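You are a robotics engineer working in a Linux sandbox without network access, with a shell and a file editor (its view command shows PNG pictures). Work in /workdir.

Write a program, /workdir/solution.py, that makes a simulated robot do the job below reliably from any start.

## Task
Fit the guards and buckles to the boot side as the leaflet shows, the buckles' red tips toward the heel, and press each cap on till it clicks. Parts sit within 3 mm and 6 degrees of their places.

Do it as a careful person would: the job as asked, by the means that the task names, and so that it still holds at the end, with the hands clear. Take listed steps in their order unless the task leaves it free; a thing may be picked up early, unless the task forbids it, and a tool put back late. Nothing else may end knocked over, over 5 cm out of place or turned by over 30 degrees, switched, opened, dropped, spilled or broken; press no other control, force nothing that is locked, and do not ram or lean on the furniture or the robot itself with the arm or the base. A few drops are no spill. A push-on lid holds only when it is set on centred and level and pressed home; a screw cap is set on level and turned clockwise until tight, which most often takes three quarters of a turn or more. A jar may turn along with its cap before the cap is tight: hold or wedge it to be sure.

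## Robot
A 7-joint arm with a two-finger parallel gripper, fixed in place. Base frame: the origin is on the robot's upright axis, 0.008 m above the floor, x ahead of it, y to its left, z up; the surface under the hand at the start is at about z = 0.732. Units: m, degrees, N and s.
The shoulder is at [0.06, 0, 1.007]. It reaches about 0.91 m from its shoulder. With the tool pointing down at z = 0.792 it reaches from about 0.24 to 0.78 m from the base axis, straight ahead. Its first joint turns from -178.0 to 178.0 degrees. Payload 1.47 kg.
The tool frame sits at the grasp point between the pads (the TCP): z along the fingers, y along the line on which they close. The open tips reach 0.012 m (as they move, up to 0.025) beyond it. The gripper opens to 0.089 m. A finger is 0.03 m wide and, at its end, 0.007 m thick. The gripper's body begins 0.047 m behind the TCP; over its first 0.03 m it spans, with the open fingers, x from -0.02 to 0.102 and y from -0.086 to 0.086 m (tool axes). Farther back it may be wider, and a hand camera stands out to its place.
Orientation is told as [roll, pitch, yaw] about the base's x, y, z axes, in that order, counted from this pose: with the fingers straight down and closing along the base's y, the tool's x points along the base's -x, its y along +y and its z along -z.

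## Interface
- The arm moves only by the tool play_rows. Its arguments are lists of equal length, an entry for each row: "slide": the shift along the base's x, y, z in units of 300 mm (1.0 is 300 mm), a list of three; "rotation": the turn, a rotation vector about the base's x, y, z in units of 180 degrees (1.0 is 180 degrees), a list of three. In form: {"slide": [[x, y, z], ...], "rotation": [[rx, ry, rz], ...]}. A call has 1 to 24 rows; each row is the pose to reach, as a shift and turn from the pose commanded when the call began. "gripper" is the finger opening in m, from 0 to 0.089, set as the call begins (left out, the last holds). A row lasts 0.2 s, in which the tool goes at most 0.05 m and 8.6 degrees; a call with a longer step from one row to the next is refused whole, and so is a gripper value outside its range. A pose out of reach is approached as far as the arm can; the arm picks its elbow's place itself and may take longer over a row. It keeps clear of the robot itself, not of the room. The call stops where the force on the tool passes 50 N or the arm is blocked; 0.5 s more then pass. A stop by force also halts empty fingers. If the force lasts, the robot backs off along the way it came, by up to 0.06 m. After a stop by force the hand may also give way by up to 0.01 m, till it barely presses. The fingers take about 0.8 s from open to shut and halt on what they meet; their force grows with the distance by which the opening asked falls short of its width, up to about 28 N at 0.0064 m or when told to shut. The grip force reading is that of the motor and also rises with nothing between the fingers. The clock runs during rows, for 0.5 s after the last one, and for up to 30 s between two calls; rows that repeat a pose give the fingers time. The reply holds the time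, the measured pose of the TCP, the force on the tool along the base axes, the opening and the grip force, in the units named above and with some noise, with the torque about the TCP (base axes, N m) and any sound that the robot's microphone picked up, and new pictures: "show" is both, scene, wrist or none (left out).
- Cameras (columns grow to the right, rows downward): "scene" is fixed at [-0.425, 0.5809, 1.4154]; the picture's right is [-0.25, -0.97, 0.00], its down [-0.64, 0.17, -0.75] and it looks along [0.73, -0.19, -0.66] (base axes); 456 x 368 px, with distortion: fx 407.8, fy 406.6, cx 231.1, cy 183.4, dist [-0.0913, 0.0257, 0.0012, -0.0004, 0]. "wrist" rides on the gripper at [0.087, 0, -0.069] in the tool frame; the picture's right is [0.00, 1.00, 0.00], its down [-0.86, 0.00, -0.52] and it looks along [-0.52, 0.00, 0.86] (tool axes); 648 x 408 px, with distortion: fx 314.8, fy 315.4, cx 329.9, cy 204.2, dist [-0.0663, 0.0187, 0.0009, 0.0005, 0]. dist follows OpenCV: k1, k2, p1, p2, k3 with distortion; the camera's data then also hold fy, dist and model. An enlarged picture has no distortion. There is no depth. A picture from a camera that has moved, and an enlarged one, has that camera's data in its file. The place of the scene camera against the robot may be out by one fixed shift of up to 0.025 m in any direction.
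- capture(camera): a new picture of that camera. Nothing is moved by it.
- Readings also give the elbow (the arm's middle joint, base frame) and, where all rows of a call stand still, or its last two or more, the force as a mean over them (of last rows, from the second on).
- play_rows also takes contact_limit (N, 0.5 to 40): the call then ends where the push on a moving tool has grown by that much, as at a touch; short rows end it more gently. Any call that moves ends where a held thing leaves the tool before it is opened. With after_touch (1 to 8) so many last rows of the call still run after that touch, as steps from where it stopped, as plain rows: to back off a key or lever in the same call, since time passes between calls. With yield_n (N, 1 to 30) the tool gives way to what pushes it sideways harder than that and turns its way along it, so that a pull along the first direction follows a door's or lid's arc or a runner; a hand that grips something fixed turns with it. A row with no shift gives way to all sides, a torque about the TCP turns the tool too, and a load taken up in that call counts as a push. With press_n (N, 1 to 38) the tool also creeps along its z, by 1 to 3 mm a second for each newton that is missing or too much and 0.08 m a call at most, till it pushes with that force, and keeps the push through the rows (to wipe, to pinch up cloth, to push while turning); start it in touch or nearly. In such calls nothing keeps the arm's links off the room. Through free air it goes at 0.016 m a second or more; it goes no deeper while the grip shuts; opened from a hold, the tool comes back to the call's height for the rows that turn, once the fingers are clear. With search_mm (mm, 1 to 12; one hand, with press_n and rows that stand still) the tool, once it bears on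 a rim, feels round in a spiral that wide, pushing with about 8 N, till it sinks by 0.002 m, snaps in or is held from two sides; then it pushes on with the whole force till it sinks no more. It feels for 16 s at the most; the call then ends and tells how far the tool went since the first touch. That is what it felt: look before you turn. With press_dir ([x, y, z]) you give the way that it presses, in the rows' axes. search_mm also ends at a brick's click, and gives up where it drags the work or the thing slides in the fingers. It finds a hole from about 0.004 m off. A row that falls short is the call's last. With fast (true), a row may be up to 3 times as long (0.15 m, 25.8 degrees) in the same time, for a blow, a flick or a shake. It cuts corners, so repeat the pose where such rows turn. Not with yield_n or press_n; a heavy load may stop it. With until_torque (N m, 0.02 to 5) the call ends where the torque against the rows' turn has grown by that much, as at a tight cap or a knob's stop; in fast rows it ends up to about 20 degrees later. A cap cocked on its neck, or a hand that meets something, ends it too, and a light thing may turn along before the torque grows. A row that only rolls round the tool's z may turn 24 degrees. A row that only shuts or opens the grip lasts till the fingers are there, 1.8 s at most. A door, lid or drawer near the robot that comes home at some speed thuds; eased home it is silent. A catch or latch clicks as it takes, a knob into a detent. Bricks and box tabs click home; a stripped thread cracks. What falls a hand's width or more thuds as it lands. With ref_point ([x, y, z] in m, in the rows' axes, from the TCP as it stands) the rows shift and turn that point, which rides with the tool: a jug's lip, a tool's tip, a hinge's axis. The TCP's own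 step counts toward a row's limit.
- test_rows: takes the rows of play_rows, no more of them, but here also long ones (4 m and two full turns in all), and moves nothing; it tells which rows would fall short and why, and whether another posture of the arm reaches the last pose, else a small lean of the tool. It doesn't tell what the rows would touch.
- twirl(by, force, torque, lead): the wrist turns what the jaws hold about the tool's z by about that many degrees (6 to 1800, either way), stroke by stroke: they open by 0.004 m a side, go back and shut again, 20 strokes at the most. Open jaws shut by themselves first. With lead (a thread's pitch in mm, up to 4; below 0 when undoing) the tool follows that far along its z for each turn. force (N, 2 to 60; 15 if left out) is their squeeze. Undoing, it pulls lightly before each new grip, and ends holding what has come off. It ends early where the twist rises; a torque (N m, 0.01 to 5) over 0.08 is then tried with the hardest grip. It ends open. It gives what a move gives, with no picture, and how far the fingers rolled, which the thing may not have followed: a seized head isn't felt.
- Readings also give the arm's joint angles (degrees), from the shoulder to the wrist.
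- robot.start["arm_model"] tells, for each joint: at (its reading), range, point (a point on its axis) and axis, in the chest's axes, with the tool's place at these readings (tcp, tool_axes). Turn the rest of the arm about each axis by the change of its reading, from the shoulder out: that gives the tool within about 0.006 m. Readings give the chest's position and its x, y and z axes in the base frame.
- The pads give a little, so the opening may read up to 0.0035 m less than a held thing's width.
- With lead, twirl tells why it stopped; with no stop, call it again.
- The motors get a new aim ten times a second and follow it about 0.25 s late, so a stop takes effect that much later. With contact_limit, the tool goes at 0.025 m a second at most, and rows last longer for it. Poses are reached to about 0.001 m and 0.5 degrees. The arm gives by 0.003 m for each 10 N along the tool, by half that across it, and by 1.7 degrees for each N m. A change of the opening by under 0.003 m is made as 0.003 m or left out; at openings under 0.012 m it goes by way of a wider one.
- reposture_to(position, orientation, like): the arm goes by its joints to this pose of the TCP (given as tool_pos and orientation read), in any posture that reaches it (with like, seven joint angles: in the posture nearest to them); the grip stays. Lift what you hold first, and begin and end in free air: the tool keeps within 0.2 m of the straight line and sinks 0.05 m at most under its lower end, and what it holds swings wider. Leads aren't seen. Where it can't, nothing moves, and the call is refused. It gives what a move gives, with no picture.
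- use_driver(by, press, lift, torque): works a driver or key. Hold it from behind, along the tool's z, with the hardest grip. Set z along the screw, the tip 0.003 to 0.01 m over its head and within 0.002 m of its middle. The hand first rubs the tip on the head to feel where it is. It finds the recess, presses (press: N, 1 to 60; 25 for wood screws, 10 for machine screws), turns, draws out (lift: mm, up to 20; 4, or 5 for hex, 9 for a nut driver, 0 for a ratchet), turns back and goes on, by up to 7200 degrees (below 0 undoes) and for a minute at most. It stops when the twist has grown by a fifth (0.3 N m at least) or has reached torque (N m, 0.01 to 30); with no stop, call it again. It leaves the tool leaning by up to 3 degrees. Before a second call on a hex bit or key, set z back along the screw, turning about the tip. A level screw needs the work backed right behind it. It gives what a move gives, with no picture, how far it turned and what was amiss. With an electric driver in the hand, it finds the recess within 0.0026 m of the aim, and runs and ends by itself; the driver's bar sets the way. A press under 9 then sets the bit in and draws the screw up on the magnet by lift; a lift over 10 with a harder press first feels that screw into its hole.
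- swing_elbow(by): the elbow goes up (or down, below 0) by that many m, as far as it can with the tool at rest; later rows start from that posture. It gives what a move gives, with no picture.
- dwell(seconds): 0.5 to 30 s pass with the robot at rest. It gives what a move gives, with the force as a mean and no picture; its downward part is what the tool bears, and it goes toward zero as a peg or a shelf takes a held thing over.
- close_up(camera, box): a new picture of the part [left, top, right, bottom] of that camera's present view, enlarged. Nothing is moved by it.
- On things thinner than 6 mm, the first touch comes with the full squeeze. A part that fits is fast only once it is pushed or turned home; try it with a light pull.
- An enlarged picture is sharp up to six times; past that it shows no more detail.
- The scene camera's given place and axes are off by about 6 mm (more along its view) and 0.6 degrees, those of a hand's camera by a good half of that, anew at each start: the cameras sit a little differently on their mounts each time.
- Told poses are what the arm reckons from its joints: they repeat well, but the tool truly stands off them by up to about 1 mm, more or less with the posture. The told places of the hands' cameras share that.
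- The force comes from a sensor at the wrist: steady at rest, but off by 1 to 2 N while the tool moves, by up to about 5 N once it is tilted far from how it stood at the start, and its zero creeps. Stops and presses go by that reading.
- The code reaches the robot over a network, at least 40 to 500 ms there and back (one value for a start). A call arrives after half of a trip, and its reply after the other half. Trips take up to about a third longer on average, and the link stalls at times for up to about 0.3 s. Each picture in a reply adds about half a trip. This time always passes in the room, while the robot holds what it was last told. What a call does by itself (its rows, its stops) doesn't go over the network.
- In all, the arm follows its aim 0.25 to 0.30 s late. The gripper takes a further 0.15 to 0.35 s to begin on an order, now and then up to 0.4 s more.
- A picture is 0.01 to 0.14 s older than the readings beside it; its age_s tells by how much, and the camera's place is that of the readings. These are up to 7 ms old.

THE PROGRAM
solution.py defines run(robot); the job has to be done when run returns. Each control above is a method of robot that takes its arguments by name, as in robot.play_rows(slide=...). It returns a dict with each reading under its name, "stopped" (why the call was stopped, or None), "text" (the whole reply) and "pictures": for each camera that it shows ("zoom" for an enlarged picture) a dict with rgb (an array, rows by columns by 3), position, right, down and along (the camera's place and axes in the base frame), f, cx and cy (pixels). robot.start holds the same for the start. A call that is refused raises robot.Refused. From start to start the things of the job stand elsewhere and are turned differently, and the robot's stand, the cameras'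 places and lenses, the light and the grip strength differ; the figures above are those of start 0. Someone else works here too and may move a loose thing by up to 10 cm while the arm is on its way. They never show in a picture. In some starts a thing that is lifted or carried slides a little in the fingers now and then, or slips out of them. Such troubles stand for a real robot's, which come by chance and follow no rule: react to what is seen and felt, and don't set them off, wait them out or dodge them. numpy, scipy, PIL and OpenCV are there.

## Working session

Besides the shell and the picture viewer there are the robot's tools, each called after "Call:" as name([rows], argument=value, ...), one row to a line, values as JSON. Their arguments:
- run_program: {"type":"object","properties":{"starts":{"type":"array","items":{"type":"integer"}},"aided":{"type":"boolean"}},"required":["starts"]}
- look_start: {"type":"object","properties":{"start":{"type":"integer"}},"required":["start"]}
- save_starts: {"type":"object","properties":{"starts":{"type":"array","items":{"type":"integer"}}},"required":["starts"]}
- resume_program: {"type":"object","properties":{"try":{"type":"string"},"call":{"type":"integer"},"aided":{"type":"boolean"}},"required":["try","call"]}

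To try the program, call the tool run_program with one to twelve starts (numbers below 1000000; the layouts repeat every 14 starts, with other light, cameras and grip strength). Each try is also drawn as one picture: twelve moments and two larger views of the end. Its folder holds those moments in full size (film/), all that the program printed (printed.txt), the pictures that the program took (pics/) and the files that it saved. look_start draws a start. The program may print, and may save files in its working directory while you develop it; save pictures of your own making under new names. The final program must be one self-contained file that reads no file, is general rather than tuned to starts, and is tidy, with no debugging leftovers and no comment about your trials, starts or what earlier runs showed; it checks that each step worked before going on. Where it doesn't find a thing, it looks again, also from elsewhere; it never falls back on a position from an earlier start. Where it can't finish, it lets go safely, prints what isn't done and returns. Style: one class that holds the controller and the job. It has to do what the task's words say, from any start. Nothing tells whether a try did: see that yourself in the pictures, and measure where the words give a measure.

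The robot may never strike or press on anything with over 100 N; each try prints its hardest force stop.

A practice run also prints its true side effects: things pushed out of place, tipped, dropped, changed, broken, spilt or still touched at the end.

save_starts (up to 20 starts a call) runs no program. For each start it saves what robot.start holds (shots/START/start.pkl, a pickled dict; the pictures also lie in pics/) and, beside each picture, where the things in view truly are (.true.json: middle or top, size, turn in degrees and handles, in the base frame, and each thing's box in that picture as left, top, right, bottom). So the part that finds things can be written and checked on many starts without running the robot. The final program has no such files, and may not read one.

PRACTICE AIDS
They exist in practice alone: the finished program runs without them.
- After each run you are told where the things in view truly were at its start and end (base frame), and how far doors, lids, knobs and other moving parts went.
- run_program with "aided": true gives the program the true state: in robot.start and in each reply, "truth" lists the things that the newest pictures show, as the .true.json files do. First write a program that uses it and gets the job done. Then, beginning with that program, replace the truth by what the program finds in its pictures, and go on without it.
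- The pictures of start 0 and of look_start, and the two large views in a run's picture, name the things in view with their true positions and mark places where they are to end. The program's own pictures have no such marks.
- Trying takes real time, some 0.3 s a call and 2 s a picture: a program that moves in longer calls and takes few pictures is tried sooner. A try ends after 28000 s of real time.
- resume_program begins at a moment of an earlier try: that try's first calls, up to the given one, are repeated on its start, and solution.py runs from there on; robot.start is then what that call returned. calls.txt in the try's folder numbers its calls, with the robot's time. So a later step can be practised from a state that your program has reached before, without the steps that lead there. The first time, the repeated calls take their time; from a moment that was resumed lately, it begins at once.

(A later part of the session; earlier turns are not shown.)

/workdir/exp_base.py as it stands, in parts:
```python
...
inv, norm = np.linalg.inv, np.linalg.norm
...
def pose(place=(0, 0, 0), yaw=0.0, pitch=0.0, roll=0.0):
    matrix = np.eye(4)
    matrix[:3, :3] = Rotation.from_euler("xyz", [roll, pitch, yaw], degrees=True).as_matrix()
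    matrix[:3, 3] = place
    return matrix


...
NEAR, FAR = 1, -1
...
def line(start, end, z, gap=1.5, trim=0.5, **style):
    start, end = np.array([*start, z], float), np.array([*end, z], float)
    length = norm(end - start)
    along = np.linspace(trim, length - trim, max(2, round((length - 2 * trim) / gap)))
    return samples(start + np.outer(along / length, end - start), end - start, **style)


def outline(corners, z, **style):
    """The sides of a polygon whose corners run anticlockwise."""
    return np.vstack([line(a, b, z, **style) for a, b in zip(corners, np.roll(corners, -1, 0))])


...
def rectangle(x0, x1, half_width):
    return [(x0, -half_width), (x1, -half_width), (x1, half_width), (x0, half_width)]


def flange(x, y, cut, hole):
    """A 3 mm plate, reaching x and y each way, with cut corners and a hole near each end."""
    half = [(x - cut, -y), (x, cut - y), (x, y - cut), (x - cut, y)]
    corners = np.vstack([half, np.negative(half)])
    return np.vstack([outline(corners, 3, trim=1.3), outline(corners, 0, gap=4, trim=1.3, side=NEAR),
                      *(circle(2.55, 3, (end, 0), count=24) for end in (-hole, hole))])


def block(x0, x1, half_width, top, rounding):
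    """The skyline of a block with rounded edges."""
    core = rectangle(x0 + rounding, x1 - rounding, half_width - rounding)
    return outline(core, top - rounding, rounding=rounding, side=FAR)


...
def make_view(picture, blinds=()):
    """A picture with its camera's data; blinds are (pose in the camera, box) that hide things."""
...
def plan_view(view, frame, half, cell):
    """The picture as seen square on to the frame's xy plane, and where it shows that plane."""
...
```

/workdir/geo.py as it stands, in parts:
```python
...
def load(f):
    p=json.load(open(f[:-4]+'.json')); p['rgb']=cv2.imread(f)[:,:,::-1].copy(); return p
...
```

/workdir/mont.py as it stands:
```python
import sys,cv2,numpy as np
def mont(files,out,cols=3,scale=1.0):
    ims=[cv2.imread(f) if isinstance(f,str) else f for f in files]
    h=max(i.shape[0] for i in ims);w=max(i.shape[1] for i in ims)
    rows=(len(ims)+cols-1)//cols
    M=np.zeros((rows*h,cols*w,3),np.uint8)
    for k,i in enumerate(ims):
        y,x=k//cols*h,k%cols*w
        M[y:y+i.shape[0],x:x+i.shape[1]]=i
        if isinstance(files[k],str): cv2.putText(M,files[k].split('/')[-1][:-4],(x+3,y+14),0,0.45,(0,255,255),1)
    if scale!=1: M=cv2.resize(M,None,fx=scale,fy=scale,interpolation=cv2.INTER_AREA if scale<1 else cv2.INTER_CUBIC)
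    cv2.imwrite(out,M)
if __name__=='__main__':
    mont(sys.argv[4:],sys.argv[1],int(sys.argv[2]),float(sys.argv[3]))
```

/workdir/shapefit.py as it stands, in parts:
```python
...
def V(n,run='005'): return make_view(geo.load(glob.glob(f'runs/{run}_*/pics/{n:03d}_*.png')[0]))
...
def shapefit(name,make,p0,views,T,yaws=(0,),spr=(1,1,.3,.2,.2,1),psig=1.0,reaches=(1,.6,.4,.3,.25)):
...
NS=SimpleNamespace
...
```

Call:
run_program(starts=[10])

```text
start 10: the program ran to its end; ended at 162 s after 91 calls; force stops 0; side effects: none; picture: runs/008_start10/film.png
truly, at the start (base frame, m): blue heel guard middle [0.365, 0.317, 0.75], turned -81.0 degrees; white toe slider middle [0.513, 0.326, 0.75], turned -35.0 degrees; lever buckle middle [0.477, 0.45, 0.75], turned 0.0 degrees; lever buckle middle [0.369, 0.448, 0.75], turned 80.0 degrees; lever buckle middle [0.528, 0.538, 0.75], turned -4.0 degrees; yellow ankle pad middle [0.53, -0.097, 0.747], turned 131.0 degrees; grey ankle disc middle [0.683, -0.226, 0.748], turned 52.0 degrees; brass rivet cap middle [0.339, -0.119, 0.752], turned -88.0 degrees; brass rivet cap middle [0.34, -0.162, 0.752], turned -88.0 degrees; brass rivet cap middle [0.342, -0.205, 0.752], turned -88.0 degrees; brass rivet cap middle [0.343, -0.248, 0.752], turned -88.0 degrees; brass rivet cap middle [0.382, -0.117, 0.752], turned -88.0 degrees; brass rivet cap middle [0.383, -0.16, 0.752], turned -88.0 degrees; brass rivet cap middle [0.385, -0.203, 0.752], turned -88.0 degrees; brass rivet cap middle [0.386, -0.246, 0.752], turned -88.0 degrees; brass rivet cap middle [0.424, -0.115, 0.752], turned -88.0 degrees
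truly, at the end (base frame, m): blue heel guard middle [0.332, 0.193, 0.768], turned -84.0 degrees; white toe slider middle [0.513, 0.326, 0.75], turned -35.0 degrees; lever buckle middle [0.477, 0.45, 0.75], turned 0.0 degrees; lever buckle middle [0.528, 0.538, 0.75], turned -4.0 degrees; yellow ankle pad middle [0.53, -0.097, 0.747], turned 131.0 degrees; grey ankle disc middle [0.683, -0.226, 0.748], turned 52.0 degrees; brass rivet cap middle [0.339, -0.119, 0.752], turned -88.0 degrees; brass rivet cap middle [0.34, -0.162, 0.752], turned -88.0 degrees; brass rivet cap middle [0.342, -0.205, 0.752], turned -88.0 degrees; brass rivet cap middle [0.343, -0.248, 0.752], turned -88.0 degrees; brass rivet cap middle [0.382, -0.117, 0.752], turned -88.0 degrees; brass rivet cap middle [0.383, -0.16, 0.752], turned -88.0 degrees; brass rivet cap middle [0.385, -0.203, 0.752], turned -88.0 degrees; brass rivet cap middle [0.386, -0.246, 0.752], turned -88.0 degrees; brass rivet cap middle [0.424, -0.115, 0.752], turned -88.0 degrees; brass rivet cap middle [0.426, -0.158, 0.752], turned -88.0 degrees
.62 -0.04] 0.64
a (0, 1.5)
 in 42.4 [-0.78  1.86 12.44] F [-0.1  0.1  0.4] stopped in row 3: the force on 
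  push 43.7 [-0.76  2.06 12.44] F [-0.5 -0.2  2.4] 
  push 45.0 [-0.85  2.17 12.44] F [-0.4 -0.2  3.8] 
   held [  0.25   0.03 -30.48] [ 0.08 -0.57 -0.01] 0.68
b (0, 0)
 in 50.0 [-0.16  0.09  3.74] F [-0.1  0.   0.6] stopped in row 11: the force o 
  wig 55.5 [0.68 0.41 3.74] F [-3.  -1.   4.5] 
   held [  0.3    0.25 -28.2 ] [-1.88 -5.17  0.71] 0.44
b (0.8, 0)
 in 59.6 [ 1.12  0.77 11.94] F [-0.2  0.4  0.1] stopped in row 4: the force on 
  wig 65.1 [0.88 0.39 3.44] F [-3.5  0.1  4.3] 
   held [  0.02   0.73 -30.15] [-0.36 -0.53  0.09] 0.81
b (0, -0.8)
 in 69.1 [-0.3  -0.3  11.04] F [-0.1  0.2 -0.2] stopped in row 4: the force on 
  wig 74.6 [0.27 0.35 3.64] F [-1.4 -1.   5.3] 
   held [  0.22   0.15 -30.32] [-0.29 -0.49  0.01] 0.82
b (-1.5, 0)
 in 78.4 [-1.38  0.92 12.34] F [-0.4 -0.4  0.1] stopped in row 3: the force on 
  wig 83.9 [-0.6   0.64  5.24] F [-3.4 -0.5  0.7] 
   held [  0.28   0.01 -30.26] [ 0.15 -0.68 -0.02] 0.68
b (0, 1.5)
 in 87.7 [ 0.1   1.67 12.24] F [-0.2  0.2  0. ] stopped in row 3: the force on 
  wig 93.2 [1.01 0.68 3.64] F [-6.7 -1.8  6.3] 
   held [  0.3    0.26 -30.32] [-0.55 -0.5   0.03] 0.79
c (0, 0)
 in 98.8 [-0.13  0.39  3.54] F [-0.2  0.1  0. ] stopped in row 12: the force o 
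  search 104.6 [0.79 0.5  3.54] F [-1.1 -0.9  3.8] stopped in row 3: it sank and  
   held [  0.18   0.49 -30.22] [-0.61 -0.49  0.11] 0.78
c (0.8, 0)
 in 110.0 [0.87 0.29 3.34] F [-0.2  0.   0.1] stopped in row 11: the force o 
  search 127.4 [ 1.23 -0.15  3.34] F [ 0.5 -0.2  3.3] 
   held [  0.17   0.21 -30.09] [-0.47 -0.79  0.07] 0.81
c (0, -0.8)
 in 131.4 [-0.24 -0.71 11.44] F [-0.4 -0.3 -0.2] stopped in row 4: the force on 
  search 137.4 [ 0.76 -0.81  3.54] F [-0.2 -0.2  2.8] stopped in row 3: it sank and  
   held [  0.6    0.03 -30.4 ] [ 0.06 -0.97 -0.03] 0.71
c (-1.5, 0)
 in 141.4 [-1.5  -0.28 11.94] F [-0.3 -0.3  0.5] stopped in row 4: the force on 
  search 145.5 [ 0.19 -0.45  3.34] F [-0.4 -0.6  2.5] stopped in row 3: it sank and  
   held [  0.61   0.04 -30.1 ] [ 0.16 -0.88 -0.06] 0.68
c (0, 1.5)
 in 149.5 [-0.5   1.63 12.24] F [ 0.  -0.3  0.7] stopped in row 4: the force on 
  search 153.3 [0.37 0.34 3.44] F [-1.3 -0.6  2.2] stopped in row 3: it sank and  
   held [  0.21   0.11 -29.93] [-0.44 -0.71  0.03] 0.78
 in 159.2 [0.25 0.15 3.24] F [-0.6 -0.4  0.6] stopped in row 13: the force o 
open 160.6 [0.25 0.15 3.24] F [-0.2 -0.2 -0.1]
```

```bash
cd /workdir; sed '/^c (0, 0/,$d' runs/008_start10/printed.txt | cut -c1-300 | tr -s ' '
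```

```text
[365.17 316.7 743.24] 0.8658543 0.9767441860465116
 held [ 0.24 0.19 -28.08] [-0.42 -0.16 0.06] 0.78
a (0, 0)
 in 13.5 [-0.05 0.18 11.44] F [ 0. -0.1 -0.2] stopped in row 4: the force on 
 push 14.8 [-0.04 0.28 10.24] F [-0. -0. -0.1] 
 push 16.2 [0.06 0.27 9.34] F [ 0. -0. -0.1] 
 held [ 0.19 0.08 -30.41] [-0.62 -0.42 0.07] 0.83
a (0.8, 0)
 in 21.5 [0.58 0.42 3.74] F [-0.1 -0.3 0.5] stopped in row 12: the force o 
 push 22.8 [0.48 0.43 3.64] F [-1. -0.5 2.7] 
 push 24.1 [0.28 0.45 3.64] F [-1.8 -1. 5.6] 
 held [ 0.23 0.49 -28.17] [-1.54 -4.78 0.77] 0.43
a (0, -0.8)
 in 29.7 [-0.25 -0.8 3.84] F [-0.1 0.1 0.5] stopped in row 12: the force o 
 push 31.0 [-0.24 -0.71 3.74] F [-0.5 -0.3 2.7] 
 push 32.4 [-0.42 -0.49 3.64] F [-1.2 -0.7 5.2] 
 held [ 0.31 0.07 -30.23] [-0.61 -0.34 0.09] 0.8
a (-1.5, 0)
 in 36.3 [-0.77 -0.05 12.04] F [ 0. 0. -0.3] stopped in row 4: the force on 
 push 37.6 [-0.74 0.25 12.04] F [-1.2 -2.9 3.2] 
 push 38.9 [-0.63 0.34 11.94] F [ 0.1 -2.8 4.3] 
 held [ 0.73 -0. -30.94] [ 0.04 -0.62 -0.04] 0.64
a (0, 1.5)
 in 42.4 [-0.78 1.86 12.44] F [-0.1 0.1 0.4] stopped in row 3: the force on 
 push 43.7 [-0.76 2.06 12.44] F [-0.5 -0.2 2.4] 
 push 45.0 [-0.85 2.17 12.44] F [-0.4 -0.2 3.8] 
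 held [ 0.25 0.03 -30.48] [ 0.08 -0.57 -0.01] 0.68
b (0, 0)
 in 50.0 [-0.16 0.09 3.74] F [-0.1 0. 0.6] stopped in row 11: the force o 
 wig 55.5 [0.68 0.41 3.74] F [-3. -1. 4.5] 
 held [ 0.3 0.25 -28.2 ] [-1.88 -5.17 0.71] 0.44
b (0.8, 0)
 in 59.6 [ 1.12 0.77 11.94] F [-0.2 0.4 0.1] stopped in row 4: the force on 
 wig 65.1 [0.88 0.39 3.44] F [-3.5 0.1 4.3] 
 held [ 0.02 0.73 -30.15] [-0.36 -0.53 0.09] 0.81
b (0, -0.8)
 in 69.1 [-0.3 -0.3 11.04] F [-0.1 0.2 -0.2] stopped in row 4: the force on 
 wig 74.6 [0.27 0.35 3.64] F [-1.4 -1. 5.3] 
 held [ 0.22 0.15 -30.32] [-0.29 -0.49 0.01] 0.82
b (-1.5, 0)
 in 78.4 [-1.38 0.92 12.34] F [-0.4 -0.4 0.1] stopped in row 3: the force on 
 wig 83.9 [-0.6 0.64 5.24] F [-3.4 -0.5 0.7] 
 held [ 0.28 0.01 -30.26] [ 0.15 -0.68 -0.02] 0.68
b (0, 1.5)
 in 87.7 [ 0.1 1.67 12.24] F [-0.2 0.2 0. ] stopped in row 3: the force on 
 wig 93.2 [1.01 0.68 3.64] F [-6.7 -1.8 6.3] 
 held [ 0.3 0.26 -30.32] [-0.55 -0.5 0.03] 0.79
```

```bash
cd /workdir; cat > t1.py <<'E'
from shapefit import *
def grid(im,cell,st):
    im=im[::-1,:,::-1].astype(np.uint8).copy(); b=im.copy(); c=len(im)//2
    for k in range(-30,31):
        t=int(round(c+k*st/cell)); col=(0,255,0) if k%5 else (0,0,255)
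        cv2.line(b,(t,0),(t,2000),col); cv2.line(b,(0,t),(2000,t),col)
    return cv2.addWeighted(im,.8,b,.2,0)
v=make_view(geo.load('runs/003_start10/pics/001_zoom.png'))
a=grid(plan_view(v,inv(v.told)@pose((.70101,.07258,.745),-81.97,0,60.7),0.22,0.0005)[0],0.0005,0.01)[200:460]
v=V(19,'004'); b=grid(plan_view(v,inv(v.told@MOUNT)@pose((.384,-.1817,.750),-88),0.11,0.0005)[0],0.0005,0.01)
v=V(212); b2=grid(plan_view(v,inv(v.told@MOUNT)@pose((.384,-.1817,.750),-88),0.11,0.0005)[0],0.0005,0.01)
v=V(25,'004'); c=grid(plan_view(v,inv(v.told)@pose((.424,-.16,.79),-25,0,90),0.11,0.0005)[0],0.0005,0.01)
d=pickle.load(open('shots/8/start.pkl','rb')); v=make_view(d['pictures']['scene'])
e=grid(plan_view(v,inv(v.told)@pose(np.array(d['tool_pos'])+[0,0,.1],0,0,90),0.22,0.001)[0],0.001,0.01)
top=np.hstack([b,b2,c,e]); A=np.zeros((260,top.shape[1],3),np.uint8); A[:,:881]=a
cv2.imwrite('tmp/m.png',np.vstack([top,A]))
def guard(L,W,h,ribs,ry):
    def f(p):
        R=[outline(rectangle(x-p[4],x+p[4],ry),z,trim=1,side=NEAR,shade=s) for x in ribs for z,s in ((p[5],-1),(p[6],1))]
        return NS(edges=np.vstack([flange(L,W,6.05,h),block(-p[0],p[0],p[1],p[2],p[3]),*R]),hides=[((-p[0]+.5,-p[1]+.5,0),(p[0]-.5,p[1]-.5,12))],level=3)
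    return f
import io,contextlib
for a in (('blue',guard(36.05,15.05,27,(-10,0,10),11),[15,14,13.3,2.5,1.2,14,13.3],[V(n) for n in (128,131,133,135,138)]+[V(6,'004')],pose((.365,.317,.743),-81)),
 ('white',guard(46.05,12.05,37,(-20,-12,-4,4,12,20),8),[25,11,13.3,2.5,1.2,14,13.3],[V(n) for n in (144,146,148,151,153)],pose((.513,.326,.743),-35))): shapefit(*a)
def tray(p): return NS(edges=np.vstack([outline(rectangle(-p[0],p[0],p[1]),0,gap=4,trim=12,side=NEAR),outline(rectangle(-p[0],p[0],p[1]),p[2],gap=4,trim=12,side=FAR)]),hides=[],level=4)
shapefit('tray',tray,[97,72,7],[V(19,'004'),V(24,'004'),V(212),V(207),V(205)],pose((.384,-.1817,.743),-88),reaches=(4,3,2,1,1))
E
python3 t1.py
```

```text
blue [14.81 13.94 13.34  2.86  1.14 14.47 13.38]
    [365.38 316.52 743.33] [  0.18  -0.09 -81.21] 0.81
    [365.37 316.49 743.32] [  0.02  -0.09 -81.18] 0.97
    [365.39 316.74 743.25] [  0.29  -0.02 -81.21] 1.0
    [365.5  316.67 743.01] [  0.11   0.07 -81.22] 0.95
    [365.57 316.92 742.68] [  0.4    0.34 -81.12] 0.97
    [365.38 316.62 743.12] [  0.11  -0.1  -81.2 ] 0.95
white [24.88 10.91 13.09  2.09  1.14 14.3  13.34]
    [513.11 326.38 743.45] [  0.19  -0.15 -35.24] 0.93
    [513.05 326.28 743.35] [  0.2   -0.23 -35.22] 0.96
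    [513.07 326.45 743.48] [  0.36  -0.3  -35.11] 0.8
    [513.18 326.47 743.04] [  0.02  -0.   -35.32] 0.89
    [513.23 326.39 743.26] [  0.23  -0.03 -35.22] 0.92
tray [96.83 71.69  8.54]
    [ 387.32 -183.46  742.11] [  0.29  -0.47 -87.96] 0.85
    [ 382.32 -182.93  743.35] [  0.08   0.1  -88.03] 0.82
    [ 381.1  -178.25  741.85] [  0.28  -0.06 -87.96] 0.83
    [ 384.47 -182.83  744.29] [ -0.01  -0.04 -87.91] 0.87
    [ 382.16 -182.76  743.31] [  0.24   0.1  -87.98] 0.8
```

View /workdir/tmp/m.png

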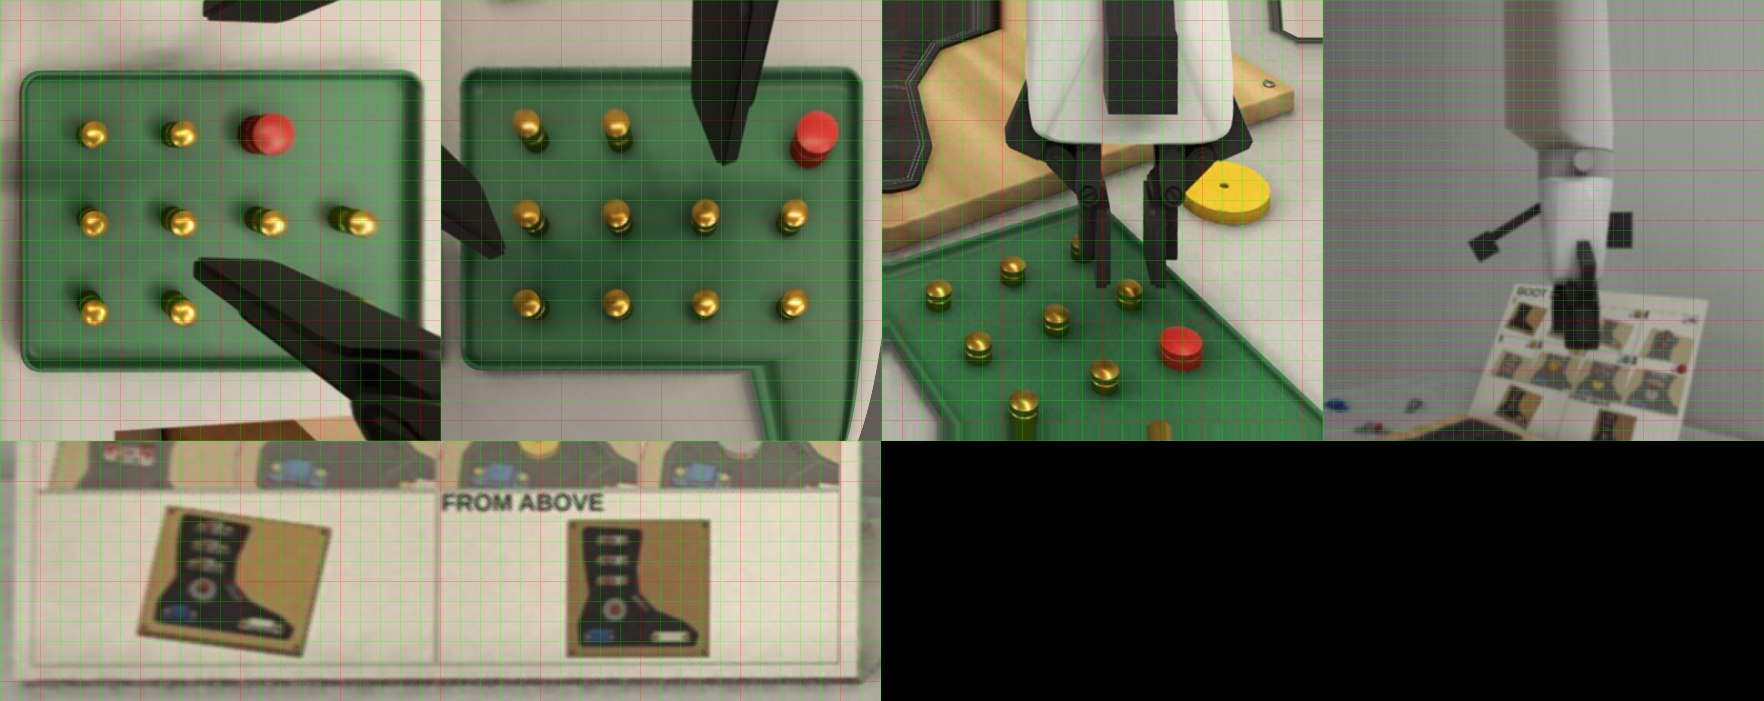

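```bash
cd /workdir && ls -la && cat p1_geom.py && cat p3_vis.py
```

```text
total 108
drwxr-xr-x  7 agent agent  4096 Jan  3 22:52 .
drwxr-xr-x 22 root  root   4096 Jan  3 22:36 ..
-rw-r--r--  1 agent agent  3011 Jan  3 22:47 ba.py
-rw-r--r--  1 agent agent  2062 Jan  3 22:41 devbase.py
-rw-r--r--  1 agent agent 13322 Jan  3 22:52 exp_base.py
-rw-r--r--  1 agent agent  1607 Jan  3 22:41 geo.py
-rw-r--r--  1 agent agent   728 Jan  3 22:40 mont.py
-rw-r--r--  1 agent agent  3761 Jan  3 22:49 p1_geom.py
-rw-r--r--  1 agent agent  8392 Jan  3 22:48 p3_vis.py
drwxr-xr-x  2 agent agent  4096 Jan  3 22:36 pics
drwxr-xr-x  9 agent agent  4096 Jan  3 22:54 runs
-rw-r--r--  1 agent agent  5037 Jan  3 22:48 shapefit.py
drwxr-xr-x 16 agent agent  4096 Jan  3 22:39 shots
-rw-r--r--  1 agent agent 15571 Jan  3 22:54 solution.py
drwxr-xr-x  3 agent agent  4096 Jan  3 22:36 start0
-rw-r--r--  1 agent agent  2127 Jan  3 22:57 t1.py
-rw-r--r--  1 agent agent  3366 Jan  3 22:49 t2.py
drwxr-xr-x  2 agent agent  4096 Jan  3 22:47 tmp
"""Fit the guards, buckles and caps to the boot side, in the leaflet's order.

Things are found by fitting edge models to the hand camera's pictures.
Poses are 4x4 matrices in metres; the shapes of things are given in millimetres.
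"""
from itertools import product
from types import SimpleNamespace

import cv2
import numpy as np
from scipy.spatial.transform import Rotation

MM = 0.001
UP = np.array([0.0, 0.0, 1.0])
inv, norm = np.linalg.inv, np.linalg.norm


# ---------------------------------------------------------------- poses

def pose(place=(0, 0, 0), yaw=0.0, pitch=0.0, roll=0.0):
    matrix = np.eye(4)
    matrix[:3, :3] = Rotation.from_euler("xyz", [roll, pitch, yaw], degrees=True).as_matrix()
    matrix[:3, 3] = place
    return matrix


def nudge(change):
    """The pose for a shift (m) and a rotation vector (degrees), six numbers in all."""
    matrix = np.eye(4)
    matrix[:3, :3] = cv2.Rodrigues(np.radians(np.asarray(change[3:6], float)))[0]
    matrix[:3, 3] = change[:3]
    return matrix


def raised(frame, height):
    return pose(UP * height) @ frame


def apply(frame, points):
    return np.asarray(points, float) @ frame[:3, :3].T + frame[:3, 3]


def unit(vectors):
    return vectors / (norm(vectors, axis=-1, keepdims=True) + 1e-12)


def wrap(angle):
    return (angle + 180) % 360 - 180


def heading(frame):
    return np.degrees(np.arctan2(frame[1, 0] - frame[0, 1], frame[0, 0] + frame[1, 1]))


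def lean(frame):
    return np.degrees(np.arccos(np.clip(frame[2, 2], -1, 1)))


# ---------------------------------------------------------------- edge models
# An edge sample is a row: point, tangent, outward normal, rounding, side, shade.
# side: NEAR edges show only where they face the camera, FAR ones only where they don't.
# shade: +1 if the picture gets lighter along the normal, -1 if darker, 0 if either.

NEAR, FAR = 1, -1


def samples(points, tangents, rounding=0.0, side=0, shade=0):
    tangents = np.broadcast_to(unit(tangents), points.shape)
    extra = np.tile([rounding * MM, side, shade], (len(points), 1))
    return np.hstack([points * MM, tangents, np.cross(tangents, UP), extra])


def line(start, end, z, gap=1.5, trim=0.5, **style):
    start, end = np.array([*start, z], float), np.array([*end, z], float)
    length = norm(end - start)
    along = np.linspace(trim, length - trim, max(2, round((length - 2 * trim) / gap)))
    return samples(start + np.outer(along / length, end - start), end - start, **style)


def outline(corners, z, **style):
    """The sides of a polygon whose corners run anticlockwise."""
    return np.vstack([line(a, b, z, **style) for a, b in zip(corners, np.roll(corners, -1, 0))])


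def circle(radius, z, centre=(0, 0), count=48, **style):
    angles = (np.arange(count) + 0.5) * 2 * np.pi / count
    spokes = np.column_stack([np.cos(angles), np.sin(angles), np.zeros(count)])
    return samples([*centre, z] + radius * spokes, np.cross(UP, spokes), **style)


def rectangle(x0, x1, half_width):
    return [(x0, -half_width), (x1, -half_width), (x1, half_width), (x0, half_width)]


def flange(x, y, cut, hole):
    """A 3 mm plate, reaching x and y each way, with cut corners and a hole near each end."""
    half = [(x - cut, -y), (x, cut - y), (x, y - cut), (x - cut, y)]
    corners = np.vstack([half, np.negative(half)])
    return np.vstack([outline(corners, 3, trim=1.3), outline(corners, 0, gap=4, trim=1.3, side=NEAR),
                      *(circle(2.55, 3, (end, 0), count=24) for end in (-hole, hole))])


def block(x0, x1, half_width, top, rounding):
    """The skyline of a block with rounded edges."""
    core = rectangle(x0 + rounding, x1 - rounding, half_width - rounding)
    return outline(core, top - rounding, rounding=rounding, side=FAR)


# ---------------------------------------------------------------- vision

def make_view(picture, blinds=()):
    """A picture with its camera's data; blinds are (pose in the camera, box) that hide things."""
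    left, _, right = np.linalg.svd(np.array([picture[k] for k in ("right", "down", "along")]).T)
    told = pose(picture["position"])
    told[:3, :3] = left @ right
    rgb = np.asarray(picture["rgb"], np.float32)
    return SimpleNamespace(
        rgb=cv2.GaussianBlur(rgb, (0, 0), 0.7), told=told, blinds=list(blinds),
        size=np.array(rgb.shape[1::-1]), dist=np.array(picture.get("dist", np.zeros(5)), float),
        focal=np.array([picture["f"], picture.get("fy", picture["f"])]),
        centre=np.array([picture["cx"], picture["cy"]]))


def project(view, points):
    """The pixels of points given in the camera's frame."""
    depth = np.maximum(points[..., 2], 1e-4)
    x, y = (np.clip(points[..., k] / depth, -2, 2) for k in (0, 1))
    k1, k2, p1, p2, k3 = view.dist
    r2 = x * x + y * y
    gain = 1 + r2 * (k1 + r2 * (k2 + r2 * k3))
    bent = np.stack([x * gain + 2 * p1 * x * y + p2 * (r2 + 2 * x * x),
                     y * gain + 2 * p2 * x * y + p1 * (r2 + 2 * y * y)], -1)
    return bent * view.focal + view.centre


def colours(image, pixels):
    pixels = pixels.astype(np.float32)
    return cv2.remap(image, pixels[..., 0], pixels[..., 1], cv2.INTER_LINEAR,
                     borderMode=cv2.BORDER_REPLICATE)


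def in_sight(view, points, blinds=()):
    """Which points (camera frame) lie in the picture with no box in front of them."""
    pixels = project(view, points)
    seen = ((pixels > 3) & (pixels < view.size - 4)).all(-1)
    for frame, box in [*view.blinds, *blinds]:
        eye = inv(frame)[:3, 3]
        rays = points @ frame[:3, :3] + 1e-12
        first, second = ((np.array(corner) * MM - eye) / rays for corner in box)
        enter, leave = np.minimum(first, second).max(-1), np.maximum(first, second).min(-1)
        seen &= (enter > leave) | (enter > 0.998) | (leave < 0)
    return seen


def visible_edges(view, model, frame):
    """The edge samples that show when the model has this pose in the camera's frame."""
    edges = model.edges.copy()
    to_eye = unit(inv(frame)[:3, 3] - edges[:, :3])
    facing = (to_eye * edges[:, 6:9]).sum(1)
    across = unit(np.cross(edges[:, 3:6], to_eye))
    across *= np.sign((across * edges[:, 6:9]).sum(1, keepdims=True))
    edges[:, :3] += across * edges[:, 9:10]
    edges[:, 6:9] = across
    edges = edges[facing * edges[:, 10] >= 0]
    own = [(frame, box) for box in model.hides]
    return edges[in_sight(view, apply(frame, edges[:, :3]), own)]


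def match_edges(view, model, frame, reach):
    """For each visible sample, the likeliest edge in the picture within reach (m) across it."""
    edges = visible_edges(view, model, frame)
    if not len(edges):
        return None
    points = apply(frame, edges[:, :3])
    pixels = project(view, points)
    tangents = unit(project(view, apply(frame, edges[:, :3] + 1e-5 * edges[:, 3:6])) - pixels)
    outward = project(view, apply(frame, edges[:, :3] + 1e-5 * edges[:, 6:9])) - pixels
    normals = tangents[:, ::-1] * [1, -1]
    normals *= np.sign((normals * outward).sum(1, keepdims=True))
    span = max(2.0, reach * view.focal[0] / np.median(points[:, 2]))
    step = max(0.5, span / 12)
    offsets = np.arange(-round(span / step) - 2, round(span / step) + 3) * step
    image = cv2.GaussianBlur(view.rgb, (0, 0), 0.6 * step) if step > 1 else view.rgb
    probes = pixels[:, None] + offsets[:, None] * normals[:, None]
    profile = sum(colours(image, probes + k * tangents[:, None]) for k in (-1.5, 0, 1.5)) / 3
    slope = profile[:, 2:] - profile[:, :-2]
    shade = edges[:, 11:12]
    strength = np.where(shade == 0, norm(slope, axis=2), 1.7 * shade * slope.mean(2))
    before, here, after = strength[:, :-2], strength[:, 1:-1], strength[:, 2:]
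    peaks = np.where((here >= before) & (here > after) & (here > 2.5), here, 0)
    best = (np.sqrt(peaks) * np.exp(-(offsets[2:-2] / span) ** 2)).argmax(1)
    before, here, after, peak = (a[np.arange(len(best)), best] for a in (before, here, after, peaks))
    fraction = 0.5 * (before - after) / np.minimum(before - 2 * here + after, -1e-6)
    shift = offsets[best + 2] + step * np.clip(fraction, -0.5, 0.5)
    return SimpleNamespace(view=view, points=edges[:, :3], normals=normals, span=span,
                           found=pixels + shift[:, None] * normals, weight=peak / (peak + 8))


def fit(views, model, placed, spread, reaches):
    """Fit numbers, spread about zero, so that placed(numbers, view) lays the model on its edges.

    Returns the numbers and the share of the visible samples that lie on an edge.
    """
    def errors(scaled):
        return np.concatenate([
            ((project(m.view, apply(placed(scaled * spread, m.view), m.points)) - m.found)
             * m.normals).sum(1) / (0.2 * m.span) for m in matches])

    spread = np.asarray(spread, float)
    scaled, prior = np.zeros(len(spread)), np.eye(len(spread))
    for reach in reaches:
        matches = [match_edges(v, model, placed(scaled * spread, v), reach * MM) for v in views]
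        matches = [m for m in matches if m]
        if sum(len(m.points) for m in matches) < 12:
            return scaled * spread, 0.0
        trust = np.concatenate([m.weight for m in matches])
        error = errors(scaled)
        slopes = np.column_stack([(errors(scaled + 1e-3 * d) - error) / 1e-3 for d in prior])
        for softness in (3, 2, 1, 1, 1):
            weighted = slopes.T * trust / (1 + (error / softness) ** 2)
            scaled = scaled - np.linalg.solve(weighted @ slopes + prior, weighted @ error + scaled)
            error = errors(scaled)
    return scaled * spread, np.mean((np.abs(error) < 2) & (trust > 0))


def plan_view(view, frame, half, cell):
    """The picture as seen square on to the frame's xy plane, and where it shows that plane."""
    ticks = np.arange(-round(half / cell), round(half / cell) + 1) * cell
    grid = np.dstack([*np.meshgrid(ticks, ticks), np.zeros((len(ticks),) * 2)])
    points = apply(frame, grid)
    blur = 0.4 * cell * view.focal[0] / norm(frame[:3, 3])
    image = cv2.GaussianBlur(view.rgb, (0, 0), blur) if blur > 0.7 else view.rgb
    return colours(image, project(view, points)), in_sight(view, points), grid


def sweep(view, model, frame, span, yaws, cell):
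    """Slide and turn the model in its own plane to where the picture's edges run like its own."""
    level = frame @ pose(UP * model.level * MM)
    extent = norm(model.edges[:, :2], axis=1).max() + 1.5 * np.ptp(model.edges[:, 2])
    image, seen, _ = plan_view(view, level, span + extent, cell)
    gx, gy = (cv2.Sobel(image, cv2.CV_32F, *order) / 8 for order in ((1, 0), (0, 1)))
    xx, yy, xy = (cv2.GaussianBlur((a * b).sum(2), (0, 0), 0.7)
                  for a, b in ((gx, gx), (gy, gy), (gx, gy)))
    field = ((xx - yy + 2j * xy) / (xx + yy + 20) * seen).astype(np.complex64)
    middle, steps = len(field) // 2, round(span / cell)
    windows = np.lib.stride_tricks.sliding_window_view(field, (2 * steps + 1,) * 2)
    eye = inv(frame)[:3, 3]
    best_score, best = -1.0, frame
    for yaw in yaws:
        turn = pose(yaw=yaw)
        edges = visible_edges(view, model, frame @ turn)
        rays = apply(turn, edges[:, :3]) - eye
        spots = (eye + rays * (model.level * MM - eye[2]) / rays[:, 2:])[:, :2]
        cells = np.clip(np.rint(spots / cell).astype(int) + middle - steps, 0, len(windows) - 1)
        doubled = (apply(turn, edges[:, 3:6]) @ [1j, 1, 0]).astype(np.complex64) ** 2
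        scores = np.tensordot(doubled, windows[cells[:, 1], cells[:, 0]], 1).real
        scores /= max(len(edges), 0.4 * len(model.edges))
        if scores.max() > best_score:
            row, column = np.unravel_index(scores.argmax(), scores.shape)
            shift = [(column - steps) * cell, (row - steps) * cell, 0]
            best_score, best = scores.max(), frame @ pose(shift, yaw)
    return best, best_score


def refine(view, model, frame, spread, reaches):
    """Settle a model's pose in the camera's frame; spread is in mm and degrees."""
    spread = np.multiply(spread, [MM, MM, MM, 1, 1, 1])
    change, share = fit([view], model, lambda x, _: frame @ nudge(x), spread, reaches)
    return frame @ nudge(change), share
```

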